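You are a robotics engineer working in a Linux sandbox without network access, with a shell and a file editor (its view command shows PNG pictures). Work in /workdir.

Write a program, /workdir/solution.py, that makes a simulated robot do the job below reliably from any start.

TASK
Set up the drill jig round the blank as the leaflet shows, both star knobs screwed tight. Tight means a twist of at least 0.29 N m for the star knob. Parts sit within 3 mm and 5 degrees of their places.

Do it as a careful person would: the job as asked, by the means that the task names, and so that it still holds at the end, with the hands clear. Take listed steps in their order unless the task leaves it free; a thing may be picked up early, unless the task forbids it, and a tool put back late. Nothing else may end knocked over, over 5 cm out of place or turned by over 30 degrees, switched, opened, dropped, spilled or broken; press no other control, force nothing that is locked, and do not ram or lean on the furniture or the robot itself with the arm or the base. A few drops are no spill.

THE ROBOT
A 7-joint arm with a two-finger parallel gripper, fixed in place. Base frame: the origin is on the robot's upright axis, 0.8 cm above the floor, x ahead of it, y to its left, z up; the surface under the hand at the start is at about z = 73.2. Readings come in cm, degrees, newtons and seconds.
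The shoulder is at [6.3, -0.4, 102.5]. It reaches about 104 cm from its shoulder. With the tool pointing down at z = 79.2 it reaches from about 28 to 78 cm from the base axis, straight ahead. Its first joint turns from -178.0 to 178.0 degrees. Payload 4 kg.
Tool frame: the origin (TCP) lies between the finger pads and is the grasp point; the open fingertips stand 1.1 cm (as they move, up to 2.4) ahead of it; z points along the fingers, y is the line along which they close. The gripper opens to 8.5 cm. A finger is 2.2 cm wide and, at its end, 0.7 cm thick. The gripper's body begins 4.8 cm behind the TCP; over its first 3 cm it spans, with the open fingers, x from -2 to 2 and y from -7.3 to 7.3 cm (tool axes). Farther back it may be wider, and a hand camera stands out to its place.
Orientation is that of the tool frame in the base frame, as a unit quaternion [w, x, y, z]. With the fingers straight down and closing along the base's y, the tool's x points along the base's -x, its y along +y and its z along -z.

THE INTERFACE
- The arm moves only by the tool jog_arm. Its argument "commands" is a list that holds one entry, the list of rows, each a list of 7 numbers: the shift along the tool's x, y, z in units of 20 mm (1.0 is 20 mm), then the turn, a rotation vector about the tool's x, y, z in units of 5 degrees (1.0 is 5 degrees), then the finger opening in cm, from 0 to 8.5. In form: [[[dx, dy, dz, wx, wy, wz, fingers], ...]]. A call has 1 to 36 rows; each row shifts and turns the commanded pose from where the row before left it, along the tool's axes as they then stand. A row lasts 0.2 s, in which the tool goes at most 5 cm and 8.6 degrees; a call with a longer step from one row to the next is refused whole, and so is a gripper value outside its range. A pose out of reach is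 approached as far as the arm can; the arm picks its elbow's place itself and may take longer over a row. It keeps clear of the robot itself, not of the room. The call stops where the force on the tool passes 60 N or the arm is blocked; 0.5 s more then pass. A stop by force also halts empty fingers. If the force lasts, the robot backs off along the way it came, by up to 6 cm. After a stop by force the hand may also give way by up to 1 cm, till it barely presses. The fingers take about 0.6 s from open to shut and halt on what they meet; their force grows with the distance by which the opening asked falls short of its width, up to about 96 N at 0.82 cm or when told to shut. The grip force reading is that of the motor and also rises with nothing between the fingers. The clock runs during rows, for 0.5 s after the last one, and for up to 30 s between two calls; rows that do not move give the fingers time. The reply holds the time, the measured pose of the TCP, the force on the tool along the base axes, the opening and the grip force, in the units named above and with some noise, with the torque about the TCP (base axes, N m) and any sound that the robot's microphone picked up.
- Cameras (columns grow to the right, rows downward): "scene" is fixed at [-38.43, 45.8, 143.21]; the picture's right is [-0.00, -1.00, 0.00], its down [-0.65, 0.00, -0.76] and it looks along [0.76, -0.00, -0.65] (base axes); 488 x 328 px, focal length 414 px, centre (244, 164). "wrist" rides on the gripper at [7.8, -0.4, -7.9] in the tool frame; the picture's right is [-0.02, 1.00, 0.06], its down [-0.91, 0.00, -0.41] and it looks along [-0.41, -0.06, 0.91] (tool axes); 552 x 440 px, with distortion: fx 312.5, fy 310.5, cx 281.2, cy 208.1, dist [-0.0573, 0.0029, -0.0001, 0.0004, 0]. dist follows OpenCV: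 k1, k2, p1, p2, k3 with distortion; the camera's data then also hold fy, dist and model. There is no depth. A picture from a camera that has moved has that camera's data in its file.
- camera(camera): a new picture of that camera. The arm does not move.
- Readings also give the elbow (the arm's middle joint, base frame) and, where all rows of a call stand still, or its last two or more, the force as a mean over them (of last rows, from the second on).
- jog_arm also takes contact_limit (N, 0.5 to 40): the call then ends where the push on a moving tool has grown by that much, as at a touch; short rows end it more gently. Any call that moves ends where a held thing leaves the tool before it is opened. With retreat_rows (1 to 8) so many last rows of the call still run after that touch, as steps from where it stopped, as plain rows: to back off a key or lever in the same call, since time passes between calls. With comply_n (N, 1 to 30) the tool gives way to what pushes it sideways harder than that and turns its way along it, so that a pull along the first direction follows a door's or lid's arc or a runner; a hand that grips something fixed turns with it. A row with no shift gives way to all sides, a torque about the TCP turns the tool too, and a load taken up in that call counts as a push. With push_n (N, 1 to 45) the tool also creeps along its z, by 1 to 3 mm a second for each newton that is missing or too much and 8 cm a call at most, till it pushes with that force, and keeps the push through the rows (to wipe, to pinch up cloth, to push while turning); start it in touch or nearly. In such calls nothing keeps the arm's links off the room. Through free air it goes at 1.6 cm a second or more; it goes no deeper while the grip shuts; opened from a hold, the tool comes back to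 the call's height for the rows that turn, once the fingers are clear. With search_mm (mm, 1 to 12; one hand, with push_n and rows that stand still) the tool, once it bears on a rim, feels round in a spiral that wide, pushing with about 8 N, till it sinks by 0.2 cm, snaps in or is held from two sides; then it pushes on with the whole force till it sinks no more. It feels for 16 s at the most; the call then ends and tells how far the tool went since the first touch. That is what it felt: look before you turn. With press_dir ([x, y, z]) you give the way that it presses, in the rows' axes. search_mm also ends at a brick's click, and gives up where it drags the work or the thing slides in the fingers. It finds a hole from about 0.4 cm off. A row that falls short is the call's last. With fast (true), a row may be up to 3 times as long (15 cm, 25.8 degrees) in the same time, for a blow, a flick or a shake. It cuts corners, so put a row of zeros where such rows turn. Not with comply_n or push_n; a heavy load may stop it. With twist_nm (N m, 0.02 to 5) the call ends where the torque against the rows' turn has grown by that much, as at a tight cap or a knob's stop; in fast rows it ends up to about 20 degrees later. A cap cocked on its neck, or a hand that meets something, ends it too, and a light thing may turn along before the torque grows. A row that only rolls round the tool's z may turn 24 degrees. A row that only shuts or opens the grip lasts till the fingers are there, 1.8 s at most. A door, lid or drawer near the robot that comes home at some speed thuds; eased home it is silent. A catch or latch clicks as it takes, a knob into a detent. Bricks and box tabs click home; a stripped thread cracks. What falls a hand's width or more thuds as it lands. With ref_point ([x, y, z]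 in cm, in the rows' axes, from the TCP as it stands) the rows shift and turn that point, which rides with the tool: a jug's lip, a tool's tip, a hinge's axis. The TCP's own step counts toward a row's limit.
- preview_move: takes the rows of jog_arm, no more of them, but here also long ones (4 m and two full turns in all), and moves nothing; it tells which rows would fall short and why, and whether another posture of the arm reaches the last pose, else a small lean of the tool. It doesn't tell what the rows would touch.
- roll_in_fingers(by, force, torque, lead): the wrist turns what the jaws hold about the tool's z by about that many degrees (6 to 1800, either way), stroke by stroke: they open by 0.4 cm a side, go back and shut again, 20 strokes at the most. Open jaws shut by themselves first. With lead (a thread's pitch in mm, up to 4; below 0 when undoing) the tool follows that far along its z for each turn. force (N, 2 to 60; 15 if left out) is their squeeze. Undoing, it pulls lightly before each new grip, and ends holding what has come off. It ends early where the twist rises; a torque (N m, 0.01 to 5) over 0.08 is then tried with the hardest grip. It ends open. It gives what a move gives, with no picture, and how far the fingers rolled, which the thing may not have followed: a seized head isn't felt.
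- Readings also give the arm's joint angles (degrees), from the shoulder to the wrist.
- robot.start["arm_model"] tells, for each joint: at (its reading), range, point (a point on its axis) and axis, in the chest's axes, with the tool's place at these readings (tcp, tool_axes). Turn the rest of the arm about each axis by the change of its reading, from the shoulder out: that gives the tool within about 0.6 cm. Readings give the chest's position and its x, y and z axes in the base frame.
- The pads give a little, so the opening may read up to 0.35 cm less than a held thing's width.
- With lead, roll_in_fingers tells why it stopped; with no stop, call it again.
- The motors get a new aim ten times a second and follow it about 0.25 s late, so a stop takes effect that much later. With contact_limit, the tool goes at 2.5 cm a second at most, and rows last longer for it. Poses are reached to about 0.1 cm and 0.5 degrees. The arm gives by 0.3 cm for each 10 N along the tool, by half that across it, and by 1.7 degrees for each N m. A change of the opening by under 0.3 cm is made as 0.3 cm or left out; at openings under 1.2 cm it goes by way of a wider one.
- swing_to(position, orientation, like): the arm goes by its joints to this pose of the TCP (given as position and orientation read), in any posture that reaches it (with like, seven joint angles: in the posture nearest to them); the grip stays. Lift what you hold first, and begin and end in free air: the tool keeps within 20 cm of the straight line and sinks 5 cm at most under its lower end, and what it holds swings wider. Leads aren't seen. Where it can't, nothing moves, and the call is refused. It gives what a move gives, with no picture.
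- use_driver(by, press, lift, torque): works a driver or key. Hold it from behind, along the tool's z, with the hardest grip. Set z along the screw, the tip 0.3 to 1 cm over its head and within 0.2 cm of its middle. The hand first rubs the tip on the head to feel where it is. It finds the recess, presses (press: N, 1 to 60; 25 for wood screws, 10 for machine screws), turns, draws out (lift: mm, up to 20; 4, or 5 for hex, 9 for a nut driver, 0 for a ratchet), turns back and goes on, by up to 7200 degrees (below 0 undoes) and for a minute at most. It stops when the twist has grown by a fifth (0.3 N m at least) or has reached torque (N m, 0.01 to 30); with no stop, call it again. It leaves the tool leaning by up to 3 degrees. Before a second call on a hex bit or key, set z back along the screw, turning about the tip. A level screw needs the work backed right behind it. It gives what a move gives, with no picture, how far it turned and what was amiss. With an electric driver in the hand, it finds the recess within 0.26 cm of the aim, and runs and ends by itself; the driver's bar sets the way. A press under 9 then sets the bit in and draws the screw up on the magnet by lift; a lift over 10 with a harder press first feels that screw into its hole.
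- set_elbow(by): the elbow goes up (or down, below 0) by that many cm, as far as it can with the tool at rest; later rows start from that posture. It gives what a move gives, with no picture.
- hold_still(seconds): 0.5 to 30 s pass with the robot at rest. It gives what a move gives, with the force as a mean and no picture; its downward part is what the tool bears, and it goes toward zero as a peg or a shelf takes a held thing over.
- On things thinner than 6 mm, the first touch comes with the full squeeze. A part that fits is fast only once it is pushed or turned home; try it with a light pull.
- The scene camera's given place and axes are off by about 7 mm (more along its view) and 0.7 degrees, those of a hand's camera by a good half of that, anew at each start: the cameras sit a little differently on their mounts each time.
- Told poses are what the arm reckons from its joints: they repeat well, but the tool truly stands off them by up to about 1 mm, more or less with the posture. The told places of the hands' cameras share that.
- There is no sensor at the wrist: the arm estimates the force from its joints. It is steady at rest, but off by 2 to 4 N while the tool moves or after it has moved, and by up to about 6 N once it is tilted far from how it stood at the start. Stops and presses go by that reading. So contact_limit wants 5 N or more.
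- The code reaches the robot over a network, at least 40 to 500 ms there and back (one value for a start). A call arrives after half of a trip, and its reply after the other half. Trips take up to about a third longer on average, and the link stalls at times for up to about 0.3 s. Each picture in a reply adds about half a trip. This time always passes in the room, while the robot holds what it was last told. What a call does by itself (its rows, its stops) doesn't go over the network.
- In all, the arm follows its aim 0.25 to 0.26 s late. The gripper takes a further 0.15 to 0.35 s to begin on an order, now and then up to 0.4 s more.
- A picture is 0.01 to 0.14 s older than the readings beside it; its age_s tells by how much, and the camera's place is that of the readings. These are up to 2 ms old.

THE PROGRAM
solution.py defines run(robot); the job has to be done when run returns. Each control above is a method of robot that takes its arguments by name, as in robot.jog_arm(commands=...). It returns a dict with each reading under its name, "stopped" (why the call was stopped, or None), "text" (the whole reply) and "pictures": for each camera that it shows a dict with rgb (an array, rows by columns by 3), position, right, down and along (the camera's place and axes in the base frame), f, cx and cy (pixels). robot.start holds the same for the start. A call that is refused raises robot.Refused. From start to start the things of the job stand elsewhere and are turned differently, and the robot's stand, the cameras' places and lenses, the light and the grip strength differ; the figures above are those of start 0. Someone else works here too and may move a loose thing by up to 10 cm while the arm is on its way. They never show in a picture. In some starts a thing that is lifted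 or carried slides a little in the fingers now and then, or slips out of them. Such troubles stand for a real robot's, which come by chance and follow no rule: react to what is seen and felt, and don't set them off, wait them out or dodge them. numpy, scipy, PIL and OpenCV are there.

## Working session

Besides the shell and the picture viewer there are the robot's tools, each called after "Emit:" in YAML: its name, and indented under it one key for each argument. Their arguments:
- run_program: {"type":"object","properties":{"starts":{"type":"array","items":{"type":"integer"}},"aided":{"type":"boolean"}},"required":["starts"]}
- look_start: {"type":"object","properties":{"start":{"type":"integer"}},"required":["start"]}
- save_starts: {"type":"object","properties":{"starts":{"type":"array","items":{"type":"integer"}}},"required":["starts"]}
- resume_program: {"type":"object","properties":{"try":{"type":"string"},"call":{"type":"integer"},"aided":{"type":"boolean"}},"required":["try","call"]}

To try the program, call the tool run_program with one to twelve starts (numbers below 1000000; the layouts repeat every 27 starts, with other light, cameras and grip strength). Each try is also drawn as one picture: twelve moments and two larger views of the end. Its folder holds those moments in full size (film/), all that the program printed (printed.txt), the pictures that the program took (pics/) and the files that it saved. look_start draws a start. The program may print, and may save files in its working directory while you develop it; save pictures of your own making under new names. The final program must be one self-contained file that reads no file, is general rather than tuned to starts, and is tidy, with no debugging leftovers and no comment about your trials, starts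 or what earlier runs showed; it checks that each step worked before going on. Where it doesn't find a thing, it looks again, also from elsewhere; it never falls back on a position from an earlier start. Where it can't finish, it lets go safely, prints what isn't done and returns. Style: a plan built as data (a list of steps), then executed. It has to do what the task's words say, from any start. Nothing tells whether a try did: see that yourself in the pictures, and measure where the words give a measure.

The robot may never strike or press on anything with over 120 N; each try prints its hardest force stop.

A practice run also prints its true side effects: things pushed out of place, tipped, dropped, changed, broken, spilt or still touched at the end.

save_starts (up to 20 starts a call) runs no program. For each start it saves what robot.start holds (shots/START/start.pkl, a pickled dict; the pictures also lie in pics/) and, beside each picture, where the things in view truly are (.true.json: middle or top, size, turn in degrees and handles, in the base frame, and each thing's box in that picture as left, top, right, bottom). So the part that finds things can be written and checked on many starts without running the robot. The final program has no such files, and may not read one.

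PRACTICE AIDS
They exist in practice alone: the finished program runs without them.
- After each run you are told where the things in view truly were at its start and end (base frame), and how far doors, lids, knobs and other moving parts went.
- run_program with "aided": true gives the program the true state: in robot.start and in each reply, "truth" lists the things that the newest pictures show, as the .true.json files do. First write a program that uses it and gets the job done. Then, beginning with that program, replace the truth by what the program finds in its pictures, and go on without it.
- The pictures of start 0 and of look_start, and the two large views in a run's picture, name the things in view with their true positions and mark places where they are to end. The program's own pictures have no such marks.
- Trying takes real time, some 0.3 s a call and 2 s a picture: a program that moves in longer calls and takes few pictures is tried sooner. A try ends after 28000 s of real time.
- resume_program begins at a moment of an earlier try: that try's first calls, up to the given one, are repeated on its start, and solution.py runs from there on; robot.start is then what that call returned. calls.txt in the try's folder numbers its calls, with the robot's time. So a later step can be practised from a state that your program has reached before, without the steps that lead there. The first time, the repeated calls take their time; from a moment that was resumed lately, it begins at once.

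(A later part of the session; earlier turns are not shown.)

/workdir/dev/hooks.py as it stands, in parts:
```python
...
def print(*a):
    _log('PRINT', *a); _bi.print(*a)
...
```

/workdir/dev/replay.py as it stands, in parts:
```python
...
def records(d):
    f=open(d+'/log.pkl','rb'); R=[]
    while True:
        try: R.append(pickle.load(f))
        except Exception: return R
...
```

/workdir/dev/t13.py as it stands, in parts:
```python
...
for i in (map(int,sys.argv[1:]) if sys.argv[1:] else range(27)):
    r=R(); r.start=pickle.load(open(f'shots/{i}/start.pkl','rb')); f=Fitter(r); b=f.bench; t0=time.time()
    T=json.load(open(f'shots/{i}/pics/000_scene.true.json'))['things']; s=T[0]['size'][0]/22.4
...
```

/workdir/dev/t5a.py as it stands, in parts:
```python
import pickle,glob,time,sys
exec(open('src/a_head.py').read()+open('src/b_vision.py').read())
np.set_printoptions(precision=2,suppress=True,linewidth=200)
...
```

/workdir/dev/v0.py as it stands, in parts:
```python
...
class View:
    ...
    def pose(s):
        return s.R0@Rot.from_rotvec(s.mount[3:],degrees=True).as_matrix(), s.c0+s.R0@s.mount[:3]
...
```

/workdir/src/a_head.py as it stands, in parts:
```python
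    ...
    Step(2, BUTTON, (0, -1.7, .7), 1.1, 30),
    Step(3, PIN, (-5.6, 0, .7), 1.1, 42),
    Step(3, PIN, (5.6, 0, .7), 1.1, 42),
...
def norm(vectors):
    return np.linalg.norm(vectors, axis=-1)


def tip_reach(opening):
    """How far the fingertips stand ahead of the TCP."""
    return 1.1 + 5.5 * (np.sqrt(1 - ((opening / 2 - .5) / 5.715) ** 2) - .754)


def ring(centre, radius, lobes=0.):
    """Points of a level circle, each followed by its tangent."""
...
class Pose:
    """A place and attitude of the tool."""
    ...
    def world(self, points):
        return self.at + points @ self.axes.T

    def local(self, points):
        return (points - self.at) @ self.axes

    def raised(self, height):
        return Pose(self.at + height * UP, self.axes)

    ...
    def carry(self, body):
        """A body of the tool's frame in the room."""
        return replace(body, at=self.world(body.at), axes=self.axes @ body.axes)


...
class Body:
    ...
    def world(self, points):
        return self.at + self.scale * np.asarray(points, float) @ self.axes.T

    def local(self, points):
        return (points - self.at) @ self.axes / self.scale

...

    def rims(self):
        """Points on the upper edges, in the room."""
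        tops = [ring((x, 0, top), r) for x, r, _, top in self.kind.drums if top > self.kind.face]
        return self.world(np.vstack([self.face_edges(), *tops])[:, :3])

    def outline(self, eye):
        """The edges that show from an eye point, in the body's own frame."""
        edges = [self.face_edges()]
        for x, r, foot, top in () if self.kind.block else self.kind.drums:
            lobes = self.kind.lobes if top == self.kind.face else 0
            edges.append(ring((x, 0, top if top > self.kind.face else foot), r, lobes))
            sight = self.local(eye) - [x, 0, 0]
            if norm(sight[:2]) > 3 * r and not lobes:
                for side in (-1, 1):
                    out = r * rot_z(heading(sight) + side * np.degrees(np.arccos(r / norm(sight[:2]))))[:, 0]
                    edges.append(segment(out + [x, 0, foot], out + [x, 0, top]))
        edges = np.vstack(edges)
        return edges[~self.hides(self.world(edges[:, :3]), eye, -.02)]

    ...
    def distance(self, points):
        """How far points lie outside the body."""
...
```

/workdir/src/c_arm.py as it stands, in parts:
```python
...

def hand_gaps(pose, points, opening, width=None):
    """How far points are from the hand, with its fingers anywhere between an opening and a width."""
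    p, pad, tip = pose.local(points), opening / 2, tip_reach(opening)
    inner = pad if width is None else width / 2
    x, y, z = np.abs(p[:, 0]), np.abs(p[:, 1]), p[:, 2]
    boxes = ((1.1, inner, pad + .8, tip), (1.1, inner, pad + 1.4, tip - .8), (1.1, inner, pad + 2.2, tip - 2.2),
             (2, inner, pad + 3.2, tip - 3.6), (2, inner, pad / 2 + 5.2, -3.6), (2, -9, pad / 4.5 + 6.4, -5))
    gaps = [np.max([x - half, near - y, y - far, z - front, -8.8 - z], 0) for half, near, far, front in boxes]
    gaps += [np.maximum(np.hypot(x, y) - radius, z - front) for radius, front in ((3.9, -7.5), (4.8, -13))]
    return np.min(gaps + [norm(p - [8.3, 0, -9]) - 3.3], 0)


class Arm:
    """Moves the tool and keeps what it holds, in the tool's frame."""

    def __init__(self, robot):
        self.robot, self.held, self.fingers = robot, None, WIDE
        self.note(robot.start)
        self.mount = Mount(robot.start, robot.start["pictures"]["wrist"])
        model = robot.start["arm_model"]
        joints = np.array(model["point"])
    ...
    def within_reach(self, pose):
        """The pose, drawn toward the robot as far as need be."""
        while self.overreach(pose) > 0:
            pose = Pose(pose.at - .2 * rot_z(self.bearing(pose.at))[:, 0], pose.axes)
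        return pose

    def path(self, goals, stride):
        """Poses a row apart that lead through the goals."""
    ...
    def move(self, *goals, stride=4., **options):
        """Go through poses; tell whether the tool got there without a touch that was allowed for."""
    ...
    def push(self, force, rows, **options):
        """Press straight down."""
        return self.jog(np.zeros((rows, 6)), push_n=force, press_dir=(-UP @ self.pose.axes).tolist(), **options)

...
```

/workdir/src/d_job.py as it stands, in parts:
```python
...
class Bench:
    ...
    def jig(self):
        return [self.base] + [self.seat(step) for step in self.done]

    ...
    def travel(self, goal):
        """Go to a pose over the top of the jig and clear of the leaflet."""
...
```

```bash
cd /workdir && cat src/d_job.py
```

```text
# ---------------------------------------------------------------- the bench

class Bench:
    """Knows where things are, and moves the arm among them."""

    def __init__(self, arm):
        self.arm, self.base, self.leaflet = arm, None, None
        self.loose, self.done = [], []
        self.table = self.chart = self.clutter = self.room = None

    @property
    def level(self):
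        return self.base.at[2] if self.base else TABLE_GUESS

    def seat(self, step):
        return replace(self.base, kind=step.kind, at=self.base.world(step.seat))

    def jig(self):
        return [self.base] + [self.seat(step) for step in self.done]

    def obstacles(self, near, skip=None):
        """Points on the things round a place."""
        points = np.vstack([self.leaflet.points] + [body.rims() for body in self.jig() + self.loose if body is not skip])
        return points[norm((points - near)[:, :2]) < 22]

    def travel(self, goal):
        """Go to a pose over the top of the jig and clear of the leaflet."""
        arm = self.arm

        def route(height, back):
            lifted = [pose.raised(max(0, self.level + height - pose.at[2])) for pose in (arm.pose, goal)]
            drawn = [Pose(pose.at - back * self.leaflet.axes[:, 0], pose.axes) for pose in lifted if back]
            return [arm.within_reach(pose) for pose in (lifted[0], *drawn, lifted[1], goal)]

        def clearance(goals):
            points = self.leaflet.points
            gaps = [hand_gaps(pose, points, arm.opening).min() for pose in arm.path(goals, 2)]
            if arm.held:
                gaps = np.minimum(gaps, [pose.carry(arm.held).distance(points).min() for pose in arm.path(goals, 2)])
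            return min(*gaps, gaps[0] - .1, gaps[-1] - .1, 2)

        routes = [route(height, back) for height in (16, 24) for back in ((0, 7, 15) if self.leaflet else (0,))]
        arm.move(*(max(routes, key=clearance) if self.leaflet else routes[0]))

    def view_from(self, target, distance, azimuth, tilt):
        self.travel(self.arm.viewpoint(target, distance, azimuth, tilt))
        return self.arm.look()

    def sight_base(self):
        """A first view of the base: where the scene camera shows it, or else anywhere round the hand."""
        arm, height = self.arm, TABLE_GUESS + BASE.face
        scene = View(arm.robot.camera(camera="scene")["pictures"]["scene"])
        spotted = spot_base(scene, Chart(arm.shoulder, np.eye(3), 100, 100, .3), height)
        sweep = [arm.shoulder * [1, 1, 0] + rot_z(arm.bearing(arm.pose.at) + angle) @ [56, 0, height]
                 for angle in (0, 25, -25, 50, -50)]
        for place in ([spotted.top] if spotted else []) + sweep:
            view = self.view_from(place, 38, arm.bearing(place), 20)
            base = outline_base(view, place)
            if base:
                return view, base
        raise Trouble("the jig base was not found")

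    def find_jig(self):
        """Find the base, calibrate the hand camera on it and find the leaflet."""
        arm, sights = self.arm, [self.sight_base()]
        outward = arm.bearing(sights[0][1].at)
        for side, tilt in ((0, 24), (-110, 0), (-50, 0), (50, 0), (110, 0)):
            top = sights[0][1].top
            view = self.view_from(top - 2 * rot_z(outward + side)[:, 0], 24, outward + side, tilt)
            sights.append((view, outline_base(view, top)))
        views, sights = [view for view, _ in sights], [sight for sight in sights if sight[1]]
        base = calibrate(arm.mount, sights)
        if len(sights) < 4 or base.match < .8:
            raise Trouble("the views of the jig base do not agree")
        self.base, self.table, self.leaflet = base, table_tint(views, base), find_leaflet(views, base, outward)
        if not self.leaflet:
            raise Trouble("the leaflet was not found")

    def survey(self):
        """Look the whole table over for the parts that are still needed, other things and free room."""
        leaflet, views = self.leaflet, []
        self.arm.fingers = WIDE
        for depth, side, tilt in ((-9, 9, 30), (-8, 27, 32), (-27, 24, 24), (-27, 8, 24),
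                                  (-27, -8, 24), (-27, -24, 24), (-8, -27, 32), (-9, -9, 30)):
            views.append(self.view_from(leaflet.at + leaflet.axes @ [depth, side, 31], 0, heading(leaflet.axes[:, 0]), tilt))
            views[-1].mask(leaflet.points)
        self.chart = Chart(leaflet.at - 10 * leaflet.axes[:, 0], leaflet.axes, 30, 46, .12)
        wanted = [step.kind for step in PLAN if step not in self.done]
        self.loose = find_parts(views, self.chart, self.base, self.table, wanted)
        self.clutter, self.room = find_room(views, self.chart, [self.base] + self.loose, self.table)

    def refind(self, part, view):
        """A loose part as a close view shows it, or None if it is no longer there."""
        view.mask(self.leaflet.points)
        size = 3 + norm(part.face_edges()[:, :2]).max() * part.scale
        chart = Chart(part.at, np.eye(3), size, size, .08)
        near = norm((chart.points - part.at)[..., :2]) < 1.5
        found = [confirm(body, [view], self.table)
                 for body in [part] + candidates(chart, chart.edge_field([view, view], part.top[2]), part, 2, near)]
        best = max(found, key=lambda body: body.match)
        return best if best.match > .5 else None

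    def track_jig(self, view):
        """Bring the base up to date with a close view."""
        others = self.jig()[1:] + ([view.tool.carry(self.arm.held)] if self.arm.held else [])
        base = fit(self.base, [view], [.5, .5, .05, 0, 0, 2], (10, 6, 3, 2), others)
        if base.match < .55:
            raise Trouble("the jig is not where it was")
        self.base = replace(base, at=np.array([*base.at[:2], self.level]))
        return base


# ---------------------------------------------------------------- the work

class Fitter:
    """Carries out the steps of the plan."""

    def __init__(self, robot):
        self.arm = Arm(robot)
        self.bench = Bench(self.arm)

    def grip_pose(self, part, azimuth, tilt=0, lean=0, slide=0):
        """The tool's pose round a standing part; the azimuth counts from the part's own."""
        kind, axes = part.kind, hand_axes(part.yaw + azimuth, tilt, lean)
        width = kind.width * part.scale
        tip = np.array([-min(tilt, 15) / 30, 0, tip_reach(width)])
        spot = part.world(kind.low * UP) - slide * rot_z(part.yaw + azimuth)[:, 0]
        pose = Pose(spot - axes @ tip, axes)
        corners = np.array([[x, y * (width / 2 + .7), tip[2]] for x in (-1.1, 1.1) for y in (-1, 1)])
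        return pose.raised(max(0, self.bench.level + .12 - pose.world(corners)[:, 2].min()))

    def grips(self, part):
        """The ways to take a part, best first: for each slant of the hand, its best azimuth."""
        kind, arm, ways = part.kind, self.arm, {}
        points, opening = self.bench.obstacles(part.at, part), part.opening
        clutter = self.bench.clutter[norm(self.bench.clutter - part.at) < 12]
        for way in product(range(0, 360, 180 if kind.block else 60 if kind.lobes else 6), range(0, 53, 4),
                           (0, -4, 4) if kind.block else (0,), (0, 3) if kind.block else (0,)):
            pose = self.grip_pose(part, *way)
            gap = hand_gaps(pose, points, opening, kind.width * part.scale).min(initial=9) if arm.reaches(pose, 3) else -9
            if gap > -.3:
                cost = (way[1] + 4 * abs(way[2]) + 3 * way[3] + abs(arm.twist(pose)) / 30 + 25 * max(0, .9 - gap) ** 2
                        + 2 * np.sqrt(np.sum(hand_gaps(pose, clutter, opening) < .3)))
                ways[way[1:]] = min(ways.get(way[1:], (np.inf,)), (cost, way))
        return sorted(ways.values())

    def placing(self, held, target, rise):
        """The best pose of the tool that puts what it holds in a target's place, or None."""
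        arm, options = self.arm, []
        points = self.bench.obstacles(target.at)
        points = points[points[:, 2] > target.world(target.kind.low * UP)[2] + .3]
        for spin in range(0, 360, 180 if held.kind.block else 15):
            axes = rot_z(target.yaw + spin) @ held.axes.T
            if not held.kind.block:
                axes = rot_z(target.yaw + spin - heading(axes[:, 0])) @ axes
            pose = Pose(target.at - axes @ held.at, axes)
            width = held.kind.width * held.scale
            gap = min(hand_gaps(pose.raised(z), points, width + 1.1, width).min(initial=9) for z in (0, 1, 2))
            if gap > .15 and arm.reaches(pose, rise):
                options.append((abs(arm.twist(pose)) / 30 + 25 * max(0, .9 - gap) ** 2, spin, pose))
        return min(options)[2] if options else None

    def fits_in(self, held, step):
        """Whether a part held this way can go straight to its seat."""
        slant = np.degrees(np.arccos(min(1, -held.axes[2, 2])))
        most = 6 if step.screw else 34 if held.kind.block else 18
        return slant < most and self.placing(held, self.bench.seat(step), step.entry + 1) is not None

    def pick(self, part, step):
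        """Take a loose part; tell whether it can go to its seat in this grip."""
        arm, bench = self.arm, self.bench
        ways = [(cost + (0 if direct else 20), way, direct) for cost, way in self.grips(part)
                for direct in [self.fits_in(self.grip_pose(part, *way).take(part), step)]]
        if not ways:
            raise Trouble(f"the {part.kind.name} cannot be reached")
        _, (azimuth, *slant), direct = min(ways)
        arm.fingers = WIDE if part.kind.block else part.opening + 1
        bench.travel(self.grip_pose(part, azimuth, *slant).raised(4.5))
        seen = bench.refind(part, arm.look())
        bench.loose.remove(part)
        if not seen:
            raise Trouble(f"the {part.kind.name} is not where it was")
        period = 180 if part.kind.block else 60 if part.kind.lobes else 1e-3
        seen = replace(seen, axes=rot_z(part.yaw + wrap(seen.yaw - part.yaw, period)))
        pose = self.grip_pose(seen, azimuth, *slant)
        arm.fingers = seen.opening
        arm.move(pose.raised(2.2), stride=1.5)
        if not arm.move(pose, stride=.4, contact_limit=12) and arm.pose.at[2] > pose.at[2] + .3:
            raise Trouble(f"the fingers met something on their way to the {part.kind.name}")
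        self.close_on(seen)
        arm.move(arm.pose.raised(2.5), stride=.8)
        return direct

    def close_on(self, part):
        """Shut the fingers, which centre the part and square it to the pads."""
        arm = self.arm
        arm.grip(0)
        if not -.5 < arm.opening - part.kind.width * part.scale < .45:
            raise Trouble(f"the fingers missed the {part.kind.name}")
        held = arm.pose.take(part)
        across = held.axes[:, 1] if part.kind.block else np.cross(held.axes[:, 2], [1, 0, 0])
        square = np.degrees(np.cross(across * np.sign(across[1]) / norm(across), [0, 1, 0]))
        arm.held = held.moved(np.array([0, -held.top[1], 0, *square, 0]), np.eye(3))

    def set_down(self):
        """Stand the held part on a free spot of the table that the upright hand can reach."""
        arm, bench, held = self.arm, self.bench, self.arm.held
        size = norm(held.face_edges()[:, :2]).max() * held.scale
        spots, room = bench.room[:, :3], bench.room[:, 3]
        for body in [bench.base] + bench.loose:
            room = np.minimum(room, body.distance(spots * [1, 1, 0] + body.middle[2] * UP))
        cost = norm(spots - arm.pose.at) - 20 * np.minimum(room - size, 3.5)
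        good = (room > size + .5) & (np.abs(norm((spots - arm.shoulder)[:, :2]) - 54) < 15)
        for spot in spots[good][np.argsort(cost[good])][:40]:
            pose = self.placing(held, replace(held, at=spot, axes=rot_z(arm.bearing(spot))), 3)
            if pose:
                break
        else:
            raise Trouble(f"there is no free spot for the {held.kind.name}")
        bench.travel(pose.raised(3))
        self.see_held(arm.look())
        pose = self.aligned(replace(arm.pose.carry(arm.held), at=spot))
        arm.move(pose.raised(.6), stride=1)
        arm.move(pose.raised(-.2), stride=.1, contact_limit=7)
        part = arm.pose.carry(arm.held)
        bench.loose.append(replace(part, at=np.array([*part.at[:2], bench.level]), axes=rot_z(part.yaw)))
        arm.release()
        arm.move(arm.pose.raised(4), stride=1.5)

    def see_held(self, view):
        """Find how the part sits in the fingers."""
        held = view.tool.carry(self.arm.held)
        slack = [.5, .06, .05, .3, 2, .7] if held.kind.block else [.4, .05, 0, 0, 0, 2 * bool(held.kind.lobes)]
        held = fit(held, [view], slack, (8, 5, 3, 2), frame=view.tool.axes)
        if held.match > .4:
            self.arm.held = view.tool.take(held)

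    def aligned(self, target):
        """The nearest pose of the tool with the held part upright in a target's place."""
        held = self.arm.pose.carry(self.arm.held)
        lean = np.degrees(np.cross(held.axes[:, 2], UP))
        change = turn(lean * (norm(lean) > (0 if held.kind.block else 2.5)))
        if held.kind.block:
            change = rot_z(wrap(target.yaw - held.yaw, 180)) @ change
        return Pose(target.at + change @ (self.arm.pose.at - held.at), change @ self.arm.pose.axes)

    def insert(self, step):
        """Bring the held part over its seat, feel it in and push it home."""
        arm, bench = self.arm, self.bench
        entry = step.entry * bench.base.scale
        pose = self.placing(arm.held, bench.seat(step), entry)
        if not pose:
            raise Trouble(f"the {step.kind.name} cannot be put in as it is held")
        bench.travel(pose.raised(entry + 1.2))
        for attempt in range(4):
            view = arm.look()
            self.see_held(view)
            bench.track_jig(view)
            goal = self.aligned(bench.seat(step))
            arm.move(goal.raised(entry + .5), stride=1)
            arm.move(goal.raised(max(entry - 1.2, 0)), stride=.12, contact_limit=8)
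            if step.screw:
                return
            if arm.pose.at[2] - goal.at[2] > entry - .45:
                arm.push(10, 4, search_mm=3 + attempt)
            if arm.pose.at[2] - goal.at[2] < entry - .3:
                arm.push(step.push, 8 + int(2 * entry))
                if arm.pose.at[2] - goal.at[2] < .5:
                    return
            arm.move(arm.pose.raised(goal.at[2] + entry + 1.2 - arm.pose.at[2]), stride=.6)
        raise Trouble(f"the {step.kind.name} does not go in")

    def withdraw(self, step):
        """Let go and rise till the hand is over the part."""
        self.arm.release()
        self.arm.move(self.arm.within_reach(self.arm.pose.raised(max(step.entry, 2) + 2)), stride=1.5)

    def proud(self, step):
        """How high a part stands over its seat, as seen from where the hand is; None if it is not there."""
        view = self.arm.look()
        self.bench.track_jig(view)
        seat = self.bench.seat(step)
        tries = [fit(replace(seat, at=seat.at + height * UP, axes=rot_z(seat.yaw + spin)), [view],
                     [.04, .04, .4, 0, 0, 10 if seat.kind.lobes else .3], (6, 4, 2), self.bench.jig())
                 for height in np.arange(0, min(step.entry, 2) + .1, .3)
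                 for spin in range(0, 60 if seat.kind.lobes else 1, 15)]
        best = max(tries, key=lambda body: body.match)
        return best.at[2] - seat.at[2] if best.match > .5 and norm((best.at - seat.at)[:2]) < .3 else None

    def press(self, step):
        """Press a part that stands proud home with the fingertips."""
        arm, seat = self.arm, self.bench.seat(step)
        arm.grip(1.4 * seat.scale if step.kind in (SPACER, WASHER) else 0)
        tips = np.array([*seat.at[:2], seat.rims()[:, 2].max()])
        pose = Pose(tips + tip_reach(arm.opening) * UP, hand_axes(hand_angles(arm.pose.axes)[0]))
        arm.move(pose.raised(step.entry + 1), stride=1.5)
        arm.move(pose, stride=.3, contact_limit=8)
        arm.push(45, 10)
        arm.move(pose.raised(step.entry + 2), stride=1.5)
        arm.grip(seat.opening)

    def tighten(self, step):
        """Screw the knob that stands on its stud down till it is tight."""
        arm = self.arm
        arm.push(8, 4)
        arm.held = None
        for _ in range(6):
            reading = arm.note(arm.robot.roll_in_fingers(by=1080, force=20, torque=TIGHT, lead=PITCH))
            arm.fingers = arm.opening
            if "twist" in reading["text"]:
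                return
        raise Trouble("the star knob does not get tight")

    def fetch(self, step):
        """Take the nearest part for a step, in a grip that lets it go to its seat."""
        bench = self.bench
        for _ in range(3):
            parts = [body for body in bench.loose if body.kind is step.kind]
            if not parts:
                raise Trouble(f"no {step.kind.name} is in sight")
            if self.pick(min(parts, key=lambda body: norm(body.at - self.arm.pose.at)), step):
                return
            self.set_down()
        raise Trouble(f"no grip suits the {step.kind.name}")

    def attempt(self, step):
        self.fetch(step)
        self.insert(step)
        if step.screw:
            self.tighten(step)
        self.withdraw(step)
        for _ in range(3):
            height = self.proud(step)
            if height is None:
                raise Trouble(f"the {step.kind.name} is not in its seat")
            if height < .18:
                return
            if not step.screw:
                self.press(step)
        raise Trouble(f"the {step.kind.name} stands {height:.1f} cm proud")

    def let_go(self):
        """Put down whatever is held and lift the open hand clear."""
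        arm = self.arm
        if arm.held:
            self.set_down()
        arm.release()
        arm.move(arm.within_reach(arm.pose.raised(max(0, self.bench.level + 18 - arm.pose.at[2]))))

    def carry_out(self, step):
        for _ in range(4):
            try:
                self.attempt(step)
                self.bench.done.append(step)
                return
            except Trouble as trouble:
                print(f"Step {step.panel}: {trouble}; looking again.")
                self.let_go()
                self.bench.survey()
        raise Trouble(f"the {step.kind.name} could not be fitted")


def run(robot):
    fitter = Fitter(robot)
    try:
        fitter.bench.find_jig()
        fitter.bench.survey()
        for step in PLAN:
            fitter.carry_out(step)
        print("The jig is set up and both knobs are tight.")
    except (Trouble, robot.Refused) as trouble:
        left = [step.kind.name for step in PLAN if step not in fitter.bench.done]
        print(f"Stopped: {trouble}. Not done: {', '.join(left)}.")
    fitter.let_go()
```

```bash
cd /workdir && cat dev/hooks.py && cat dev/build.sh && cat dev/replay.py && cat dev/short.sh dev/around.sh
```

```text
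# ---- DEV HOOKS (not part of the final file)
import pickle as _pk, traceback as _tb, builtins as _bi
np.set_printoptions(precision=2, suppress=True, linewidth=220)
_LOG = {}
def _log(*a):
    if 'txt' not in _LOG: _LOG['txt'] = open(_LOG.get('name', 'log.txt'), 'w')
    _bi.print(*a, file=_LOG['txt'], flush=True)
def print(*a):
    _log('PRINT', *a); _bi.print(*a)
def _s(x):
    if isinstance(x, Body): return '<%s %s y%.1f t%.1f m%.2f>' % (x.kind.name, x.at, x.yaw, np.degrees(np.arccos(min(1, x.axes[2, 2]))), x.match)
    if isinstance(x, Pose): return '<%s %s>' % (x.at, hand_angles(x.axes))
    if isinstance(x, Step): return '#%d:%s' % (PLAN.index(x), x.kind.name)
    if isinstance(x, View): return 'view'
    if isinstance(x, float): return '%.2f' % x
    return str(x)[:80]
class _Rec:
    def __init__(s, robot, save=True):
        s._r, s.start, s.Refused, s._n, s._p = robot, robot.start, robot.Refused, 0, 0
        s._f = open('log.pkl', 'wb') if save else None
        s._dump('start', {}, robot.start)
    def _dump(s, name, k, o):
        if not s._f: return
        o = dict(o); o['pictures'] = {c: {**p, 'rgb': cv2.imencode('.png', np.asarray(p['rgb']))[1]} for c, p in o.get('pictures', {}).items()}
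        _pk.dump((name, k, o), s._f); s._f.flush()
    def __getattr__(s, name):
        def call(**k):
            o = getattr(s._r, name)(**k); s._n += 1; s._dump(name, k, o)
            opt = {a: b for a, b in k.items() if a not in ('commands', 'press_dir')}
            if name == 'camera':
                s._p += 1; _log('    %d pic %d' % (s._n, s._p)); _LOG['truth'] = o.get('truth')
            elif 'position' in o:
                r = k['commands'][0] if 'commands' in k else [[0]]
                _log('    %d t%.0f %s n%d g%.1f %s -> %s F%s M%s op%.2f/%.0f %s' % (s._n, o['t'], name[:4], len(r), r[-1][-1], opt or '', _s(tool_pose(o)), np.round(o['wrist_force']), np.array(o['moment']), o['opening'], o['grasp_force'], (o['stopped'] or '')[-90:]), o.get('fingers rolled', ''))
            else: _log('    %d %s %s' % (s._n, name, o['text'][:300]))
            return o
        return call
def _trace(cls, name, after=None):
    f = getattr(cls, name, None)
    if not f: return
    def g(self, *a, **k):
        if not after: _log(name, *map(_s, a))
        r = f(self, *a, **k)
        if after: _log(' ', name, *map(_s, a), '=>', _s(r), after(self, r))
        return r
    setattr(cls, name, g)
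def _true(b):
    T = _LOG.get('truth')
    if not T or b is None: return ''
    t = min(T, key=lambda t: norm(b.middle - t['centre']) + 5 * (t['name'].split()[-1] != b.kind.name.split()[-1]))
    return 'TRUE %s err %s tilt %s yaw %s' % (t['name'], np.array([*(b.middle - t['centre'])[:2], b.at[2] - t['foot_top_z'][0]]), t.get('tilt'), t.get('yaw'))
for _n in ('attempt', 'pick', 'set_down', 'insert', 'press', 'tighten', 'let_go', 'stand_up'): _trace(Fitter, _n)
_trace(Fitter, 'see_held', lambda s, r: _s(s.arm.held) + _s(s.arm.pose.carry(s.arm.held)) + _true(s.arm.pose.carry(s.arm.held)))
_trace(Fitter, 'close_on', lambda s, r: _s(s.arm.held))
_trace(Fitter, 'proud', lambda s, r: _true(s.bench.seat([p for p in PLAN if p not in s.bench.done][0])) if len(s.bench.done) < len(PLAN) else '')
_trace(Fitter, 'aligned', lambda s, r: '')
_trace(Bench, 'refind', lambda s, r: _true(r))
_trace(Bench, 'track_jig', lambda s, r: _true(r))
_trace(Bench, 'survey', lambda s, r: '\n     ' + '\n     '.join(map(_s, s.loose)))
_trace(Bench, 'find_jig', lambda s, r: '%s s%.3f %s' % (_s(s.base), s.base.scale, s.arm.mount.error))
_run = run
def run(robot, save=True):
    try: _run(_Rec(robot, save))
    except Exception: print(_tb.format_exc()[-700:])
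#!/bin/bash
# dev/build.sh [final] [extra.py]
cd /workdir; cat src/*.py > solution.py
if [ "$1" != final ]; then cat dev/hooks.py $1 >> solution.py; fi
python3 -c "import ast;ast.parse(open('/workdir/solution.py').read())" && wc -l solution.py
# offline replay of a recorded run: R=records(dir); views(dir) gives (call number, View, truth)
exec(open('/workdir/dev/common.py').read())
def records(d):
    f=open(d+'/log.pkl','rb'); R=[]
    while True:
        try: R.append(pickle.load(f))
        except Exception: return R
def dec(o):
    o=dict(o); o['pictures']={c:{**p,'rgb':cv2.imdecode(p['rgb'],1)} for c,p in o.get('pictures',{}).items()}; return o
def pic(R,n): return dec(R[n][2])['pictures']['wrist']['rgb'][...,::-1].copy()
if __name__=='__main__' and len(sys.argv)>2 and sys.argv[0].endswith('replay.py'):
    ims=[]; cache={}
    for a in sys.argv[2:]:
        d,ns=a.split(':'); R=cache.setdefault(d,records(glob.glob('/workdir/runs/%s_start%s'%tuple(d.split('/')))[0]))
        for n in ns.split(','):
            im=pic(R,int(n)); cv2.putText(im,d+':'+n,(5,20),0,.7,(0,255,0),2); ims.append(im)
    c=min(len(ims),int(sys.argv[1])); ims+=[0*ims[0]]*(-len(ims)%c); im=np.vstack([np.hstack(ims[i:i+c]) for i in range(0,len(ims),c)])
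    k=min(1,1500/im.shape[1]); cv2.imwrite('/tmp/a.png',cv2.resize(im,None,fx=k,fy=k,interpolation=cv2.INTER_AREA))
def load(run):
    """mount, base, leaflet, {call: View}, {call: truth} of a recorded run"""
    R=records('/workdir/runs/%s_start%s'%tuple(run.split('/'))); st=dec(R[0][2]); m=Mount(st,st['pictures']['wrist']); P={}; T={}
    for i,(n,k,o) in enumerate(R):
        op=o.get('opening',None) if 'opening' in o else op
        if n=='camera' and k['camera']=='wrist': P[i]=(dec(o)['pictures']['wrist'],op); T[i]=o.get('truth')
    b=spot_base(View(st['pictures']['scene']),Chart([6,0],np.eye(3),100,100,.3),75.8); ks=list(P)
    V=[View(P[i][0],m,P[i][1]) for i in ks[:6]]
    base=calibrate(m,[s for s in [(v,outline_base(v,b.top)) for v in V] if s[1]])
    lf=find_leaflet(V,base,heading(base.at-[6,0,0]))
    class Lazy(dict):
        def __missing__(s,i): v=View(P[i][0],m,P[i][1]); v.mask(lf.points); v.rgb=P[i][0]['rgb']; return v
    return m,base,lf,table_tint(V,base),ks,Lazy(),T,R
def crop(v,c,size=48,out=140,bodies=()):
    p=v.project(np.array(c)); im=cv2.resize(cv2.getRectSubPix(v.rgb,(size,size),tuple(map(float,p))),(out,out),interpolation=cv2.INTER_CUBIC)[...,::-1].copy()
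    for b,col in zip(bodies,((0,255,0),(255,0,255),(255,255,0))):
        for q in v.project(b.world(b.outline(v.eye)[:,:3])): cv2.circle(im,tuple(((q-p)*out/size+out/2).round().astype(int).tolist()),1,col,-1)
    return im
def sheet(rows):
    w=max(len(r) for r in rows); z=0*[r for r in rows if r][0][0]
    cv2.imwrite('/tmp/a.png',np.vstack([np.hstack(r+[z]*(w-len(r))) for r in rows]))
#!/bin/bash
sed -E "s/ M\[[^]]*\]//; s/jog_ //; s/; the commanded.*//; s/'//g; s/contact_limit: /cl/; s/ +/ /g; s/\. / /g; s/\.\]/]/g; s/\[ /[/g; s/ \]/]/g; s/(refind|close_on|aligned) <[^>]*>/\1/; s/view => (None )?//; s/TRUE [a-z ]* err/ERR/; s/(rest|locating|jig|star) //g" | cut -c1-170
#!/bin/bash
# around.sh run start lines [nth PRINT]
f=/workdir/runs/$1_start$2/log.txt; n=$(grep -n PRINT $f | sed -n "${4:-1}p" | cut -d: -f1)
head -$n $f | tail -$3 | /workdir/dev/short.sh
```

```bash
cd /workdir && f=runs/010_start5/log.txt; n=$(grep -n "attempt #2" $f | head -1 | cut -d: -f1); sed -n "$n,$((n+34))p" $f | dev/short.sh; cat dev/common.py | head -40; python3 - <<'E'
exec(open('/workdir/dev/replay.py').read())
R=records('/workdir/runs/010_start2')
for i,(n,k,o) in enumerate(R):
    if i>76 and o.get('truth'):
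        for t in o['truth']:
            if 'pin' in t['name'] and t.get('tilt',0)>20: print(i,t); raise SystemExit
E
```

```text
attempt #2:pin
pick <pin [31.82 65.02 73.96] y46.4 t0.0 m0.88> #2:pin
 58 t123 n13 g4.1 -> <[31.89 65.09 82.4] [118.25 -0.16 0.04]> F[0 -2 0] op4.17/0 
 59 pic 22
 refind <pin [31.84 65.04 73.96] y0.0 t0.0 m0.79> ERR [0.04 0.14 -0.04] tilt 0 yaw 142.0
 60 t125 n2 g3.1 -> <[31.8 64.95 79.9] [118.25 -0.16 0.04]> F[-1 -2 0] op3.15/0 
 61 t127 n6 g3.1 {cl12} -> <[31.79 65.04 77.84] [118.82 0.22 -0.14]> F[-0 -1 1] op3.15/0 
 62 t128 n1 g0.0 -> <[31.79 65.03 77.85] [118.82 0.22 -0.14]> F[-0 -1 1] op1.75/57 
 close_on => None <pin [-0.03 -0 3.89] y72.5 t179.8 m0.79>
 63 t130 n4 g0.0 -> <[31.85 65.04 80.35] [118.82 0.22 -0.14]> F[1 -2 0] op1.75/57 
insert #2:pin
 64 t136 n24 g0.0 -> <[45.49 46.84 80.77] [-19.58 0.09 0.13]> F[0 -1 0] op1.75/56 
 65 pic 23
 see_held <pin [-0.15 0 3.89] y72.5 t179.8 m0.68><pin [45.36 46.9 76.87] y-92.0 t0.2 m0.68>ERR [0.06 0.09 -0.03] tilt 0 yaw 3.0
 track_<base [40.88 50.14 73.96] y145.5 t0.0 m0.93> ERR [0.08 0.04 -0.04] tilt 0 yaw -35.0
 aligned => <[45.67 46.88 78.56] [-19.58 0.09 0.13]> 
 66 t138 n1 g0.0 -> <[45.62 46.88 80.23] [-19.58 -0.02 0.11]> F[-0 -1 -1] op1.75/57 
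 67 t141 n14 g0.0 {cl8} -> <[45.62 46.92 79.2] [-19.58 0.11 0.02]> F[0 -2 0] op1.75/56 as was asked
 68 t144 n10 g0.0 {push_n: 42} -> <[45.69 46.92 78.22] [-19.58 0.02 -0.11]> F[-1 -5 3] op1.78/57 at 60 N (the readings are from after the stop)
 69 t146 n1 g2.9 -> <[45.69 46.92 78.22] [-19.58 -0 0]> F[1 -2 0] op2.83/0 
 70 t147 n3 g2.9 -> <[45.75 46.92 82.18] [-19.56 0.11 0.02]> F[0 -0 -1] op2.83/0 
 71 pic 24
 track_<base [40.84 50.17 73.96] y145.6 t0.0 m0.87> ERR [-0.06 0.07 -0.04] tilt 0 yaw -34.0
 proud #2:pin => -0.11 ERR [0.01 0.08 -0.04] tilt 0 yaw 4.0
attempt #3:pin
pick <pin [22.27 60.63 73.96] y46.4 t0.0 m0.86> #3:pin
 72 t152 n16 g4.1 -> <[22.26 60.72 82.37] [76.35 -0 0]> F[0 -2 1] op4.17/0 
 73 pic 25
 refind <pin [22.3 60.63 73.96] y46.4 t0.0 m0.85> ERR [-0 0.03 -0.04] tilt 0 yaw 135.0
 74 t155 n2 g3.1 -> <[22.25 60.62 79.88] [76.35 -0 0]> F[-1 -2 -0] op3.15/0 
 75 t157 n6 g3.1 {cl12} -> <[22.35 60.57 77.79] [76.35 -0 0]> F[-0 -1 0] op3.15/0 
 76 t159 n1 g0.0 -> <[22.35 60.57 77.83] [76.35 -0 0]> F[-0 -1 1] op1.78/57 
 close_on => None <pin [0.04 0 3.87] y30.0 tnan m0.85>
 77 t160 n4 g0.0 -> <[22.32 60.64 80.4] [76.35 0.09 -0.07]> F[0 0 -0] op1.78/56 
insert #3:pin
import pickle,glob,time,sys,os,json
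exec(''.join(open(f).read() for f in sorted(glob.glob('/workdir/src/*.py'))))
np.set_printoptions(precision=2,suppress=True,linewidth=200)
def load5(d):
    L=pickle.load(open(d+'/log.pkl','rb')); st=L[0][1]
    m=Mount(st,st['pictures']['wrist']); b=spot_base(View(st['pictures']['scene']),Chart([6,0],np.eye(3),100,100,.3),75.8)
    V=[View(o['pictures']['wrist'],m,r['opening']) for t,o,r in L[1:7]]
    S=[(v,outline_base(v,b.top)) for v in V]
    base=calibrate(m,[s for s in S if s[1]])
    V=[View(o['pictures']['wrist'],m,r['opening']) for t,o,r in L[1:7]]
    V2=[View(o['pictures']['wrist'],m,r['opening']) for t,o,r in L[7:15]]
    T={}
    for t,o,r in L:
        for th in o.get('truth',[]):
            T[(th['name'],round(th['centre'][0]),round(th['centre'][1]))]=th
    TT=[]
    for th in T.values():
        if not any(u['name']==th['name'] and np.hypot(*(np.array(u['centre'])-th['centre'])[:2])<1 for u in TT): TT.append(th)
    return L,m,base,V,V2,TT
NAME={'rest button':BUTTON,'locating pin':PIN,'aluminium blank':BLANK,'spacer':SPACER,'bush plate':PLATE,'gold drill bush':GOLD_BUSH,'black drill bush':BLACK_BUSH,'thick washer':WASHER,'star knob':KNOB,'jig base':BASE}
77 {'name': 'locating pin', 'centre': [3.9, 72.1, 75.2], 'size': [1.8, 1.8, 3.4], 'yaw': 137.0, 'tilt': 90, 'foot_top_z': [73.9, 76.5]}
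```

```bash
cd /workdir && python3 - <<'E'
import cv2,numpy as np
ims=[cv2.imread(f'shots/{i}/pics/000_scene.png') for i in (0,1,2,3,4,5,6,7,8,9,10,11)]
im=np.vstack([np.hstack(ims[i:i+4]) for i in range(0,12,4)]); cv2.imwrite('/tmp/a.png',im); print(im.shape)
E
```

```text
(984, 1952, 3)
```

View /tmp/a.png

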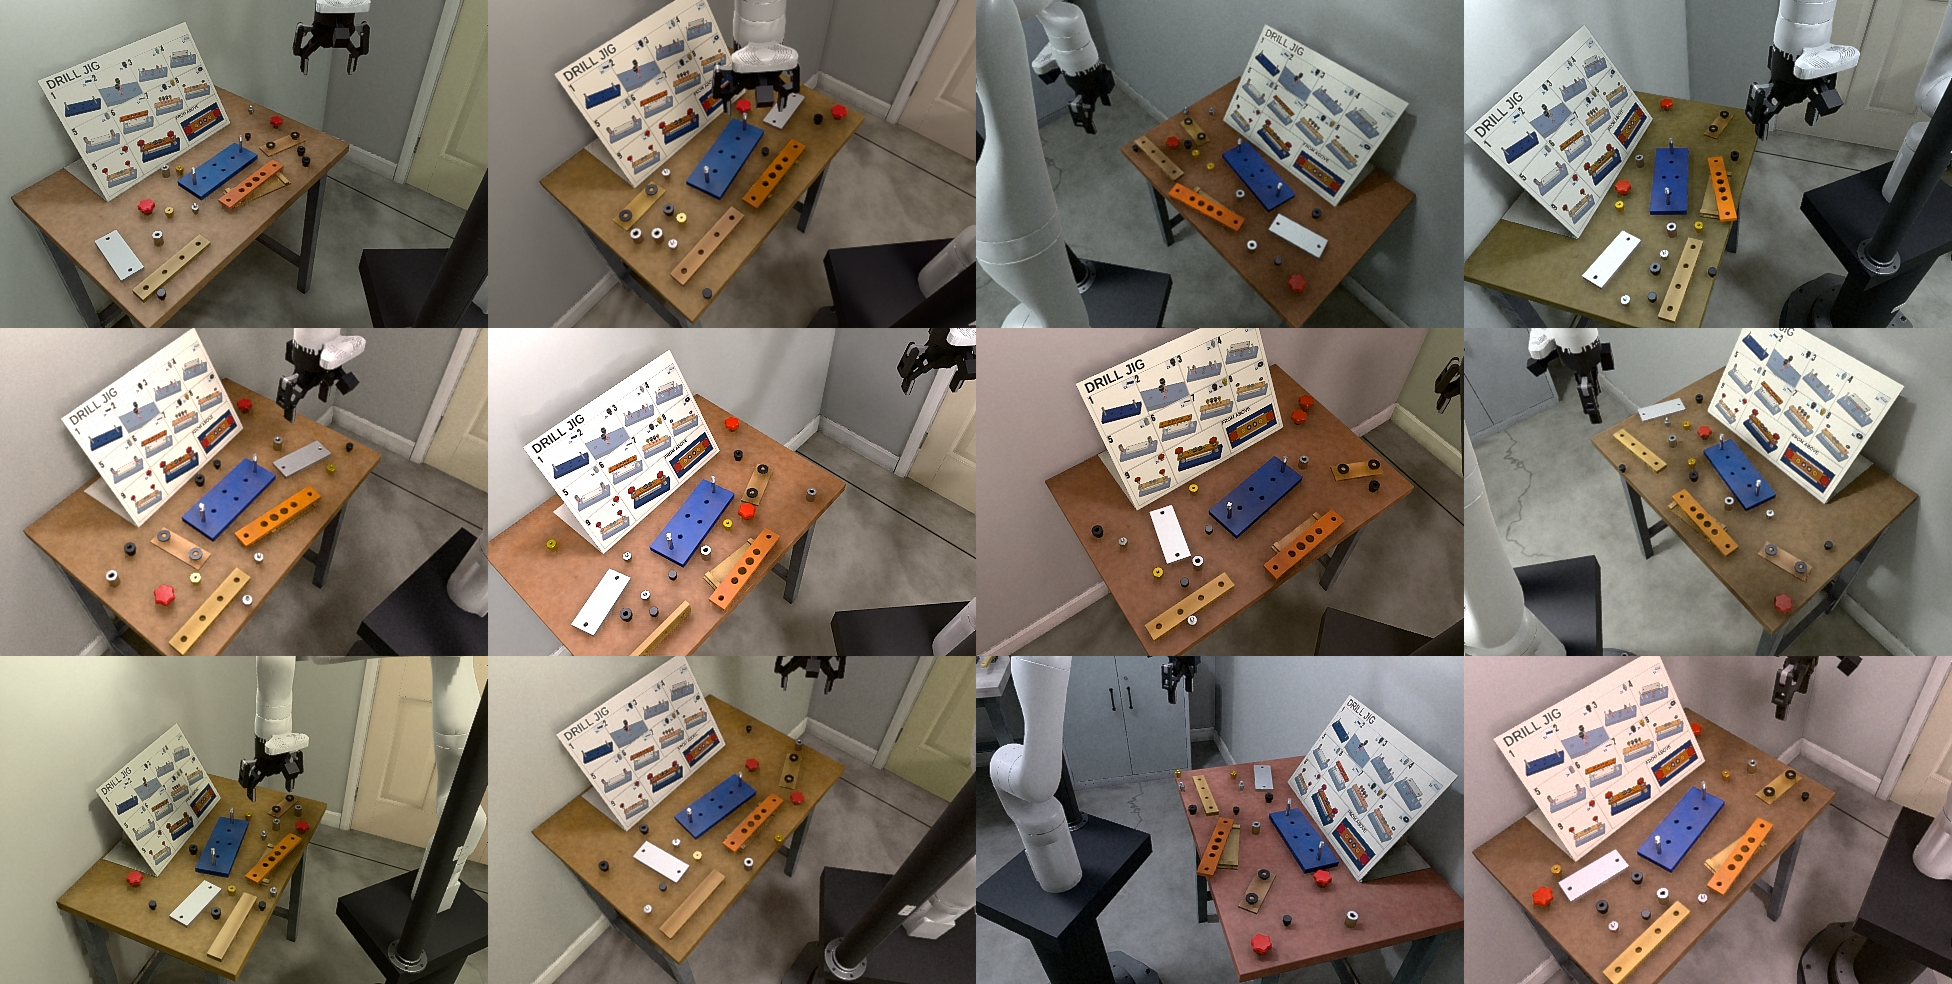

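```bash
cd /workdir && python3 - <<'E'
import re
p='src/a_head.py'; s=open(p).read()
old=s[s.index('    def rims(self):'):s.index('    def outline(self, eye):')]
new='''    def skin(self):
        """Points on its edges and broad faces, in the room."""
        kind = self.kind
        points = [ring((x, 0, z), r)[::2, :3] for x, r, foot, top in kind.drums for z in (foot, top)]
        if kind.block:
            length, width, height = kind.block
            points.append(list(product(np.linspace(-length / 2, length / 2, int(1.3 * length)),
                                       np.linspace(-width / 2, width / 2, int(1.3 * width)), (0, height))))
        return self.world(np.vstack(points))

'''
s=s.replace(old,new).replace("1.1, 42)","1.1, 40)")
open(p,'w').write(s)

p='src/c_arm.py'; s=open(p).read()
old=s[s.index('def hand_gaps('):s.index('class Arm:')]
new='''def hand_boxes(opening):
    """The gripper as boxes in the tool's frame: half their size in x and y, and their front in z."""
    pad, tip = opening / 2, tip_reach(opening)
    return ((1.1, pad + .8, tip), (1.1, pad + 1.4, tip - .8), (1.1, pad + 2.2, tip - 2.2),
            (2, pad + 3.2, tip - 3.6), (2, pad / 2 + 5.2, -3.6), (2, pad / 4.5 + 6.4, -5))


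def hand_corners(opening):
    return np.array([[i * x, j * y, z] for x, y, z in hand_boxes(opening) for i in (-1, 1) for j in (-1, 1)])


def hand_gaps(pose, points, opening, width=None):
    """How far points are from the hand, with its fingers anywhere between an opening and a width."""
    p, inner = pose.local(points), (width or opening) / 2
    x, y, z = np.abs(p[:, 0]), np.abs(p[:, 1]), p[:, 2]
    between = np.minimum(inner - y, z + 5)
    gaps = [np.max([x - half, y - far, z - front, -8.8 - z, between], 0) for half, far, front in hand_boxes(opening)]
    gaps += [np.maximum(np.hypot(x, y) - radius, z - front) for radius, front in ((3.9, -7.5), (4.8, -13))]
    return np.min(gaps + [norm(p - [8.3, 0, -9]) - 3.3], 0)


'''
s=s.replace(old,new); open(p,'w').write(s)

p='src/d_job.py'; s=open(p).read()
s=s.replace('.rims()','.skin()')
s=s.replace('''    def view_from(self,''','''    def carry(self, goal):
        """Take the held part to a pose slowly and no higher than need be, so that a fall does no harm."""
        arm, corner = self.arm, self.base.at[:2] - 70

        def cells(points):
            return tuple((2 * (points[:, :2] - corner)).round().astype(int).clip(0, 279).T)

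        points, relief = np.vstack([body.skin() for body in self.jig() + self.loose]), np.full((280, 280), self.level + 3.6)
        np.maximum.at(relief, cells(points), points[:, 2])
        relief = ndimage.maximum_filter(relief, 7) + .7
        load = np.vstack([arm.held.skin(), hand_corners(arm.opening)])
        for back in (0, 5, 10, 15):
            drawn = [Pose(pose.at - back * self.leaflet.axes[:, 0], pose.axes) for pose in (arm.pose, goal) if back]
            poses = arm.path(drawn + [goal], 1)
            heights = np.array([pose.at[2] + np.max(relief[cells(pose.world(load))] - pose.world(load)[:, 2]) for pose in poses])
            count = np.arange(len(poses))
            heights = np.max(heights - 1.2 * np.abs(count - count[:, None]), 1)
            poses = [arm.within_reach(pose.raised(height - pose.at[2])) for pose, height in zip(poses, heights)]
            gaps = [hand_gaps(pose, self.leaflet.points, arm.opening).min() for pose in poses]
            gaps = np.minimum(gaps, [pose.carry(arm.held).distance(self.leaflet.points).min() for pose in poses])
            if min(gaps) > min(gaps[0] - .2, gaps[-1] - .2, 1.2):
                arm.move(*poses, goal, stride=1.6)
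                return
        self.travel(goal)

    def view_from(self,''')
s=s.replace("        arm.move(arm.pose.raised(2.5), stride=.8)\n        return direct","        arm.move(arm.pose.raised(1.5), stride=.6)\n        return direct")
s=s.replace("bench.travel(pose.raised(3))","bench.carry(pose.raised(1.5))").replace("bench.travel(pose.raised(entry + 1.2))","bench.carry(pose.raised(entry + .8))")
s=s.replace('''            if arm.pose.at[2] - goal.at[2] > entry - .45:
                arm.push(10, 4, search_mm=3 + attempt)
            if arm.pose.at[2] - goal.at[2] < entry - .3:
                arm.push(step.push, 8 + int(2 * entry))
''','''            if arm.pose.at[2] - goal.at[2] > entry - .28:
                arm.push(10, 4, search_mm=3 + attempt)
            if arm.pose.at[2] - goal.at[2] < entry - .28:
                arm.move(arm.pose.raised(goal.at[2] - 1.6 - arm.pose.at[2]), stride=.16, contact_limit=step.push)
''').replace("entry + 1.2 - arm.pose.at[2]","entry + .8 - arm.pose.at[2]")
open(p,'w').write(s)
p='dev/hooks.py'; s=open(p).read()
s=s.replace("np.arccos(min(1, x.axes[2, 2]))","np.arccos(np.clip(x.axes[2, 2], -1, 1))"); open(p,'w').write(s)
import pickle,json
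P={i:[round(float(v),1) for v in pickle.load(open(f'shots/{i}/start.pkl','rb'))['position']] for i in range(34)}
print(P); json.dump(P,open('dev/pos.json','w'))
E
```

```text
{0: [39.4, 28.9, 103.8], 1: [31.2, 37.5, 105.8], 2: [-3.3, 44.7, 102.3], 3: [7.6, 36.9, 107.6], 4: [47.5, 9.5, 102.1], 5: [46.0, 2.4, 107.0], 6: [45.2, 8.4, 106.9], 7: [22.9, 39.8, 102.1], 8: [26.0, 37.8, 107.2], 9: [43.8, 32.1, 105.5], 10: [12.0, 48.9, 101.2], 11: [42.6, 7.9, 109.2], 12: [-1.8, 45.9, 101.8], 13: [49.1, -19.6, 102.4], 14: [-7.7, 45.3, 99.7], 15: [-8.9, 45.1, 100.9], 16: [26.7, 37.5, 108.1], 17: [45.5, 29.6, 106.4], 18: [42.3, 8.8, 106.5], 19: [44.8, 10.3, 106.0], 20: [11.0, 40.8, 99.5], 21: [13.8, 46.4, 104.8], 22: [40.4, 22.0, 109.4], 23: [19.3, 37.6, 105.3], 24: [45.8, 5.2, 103.5], 25: [17.5, 42.5, 108.3], 26: [10.9, 36.0, 110.3], 27: [35.8, 28.9, 101.9], 28: [16.4, 43.0, 108.3], 29: [33.7, 30.1, 100.2], 30: [15.2, 43.5, 104.3], 31: [45.8, 4.4, 106.1], 32: [48.3, 7.4, 102.3], 33: [45.7, 4.6, 106.2]}
```

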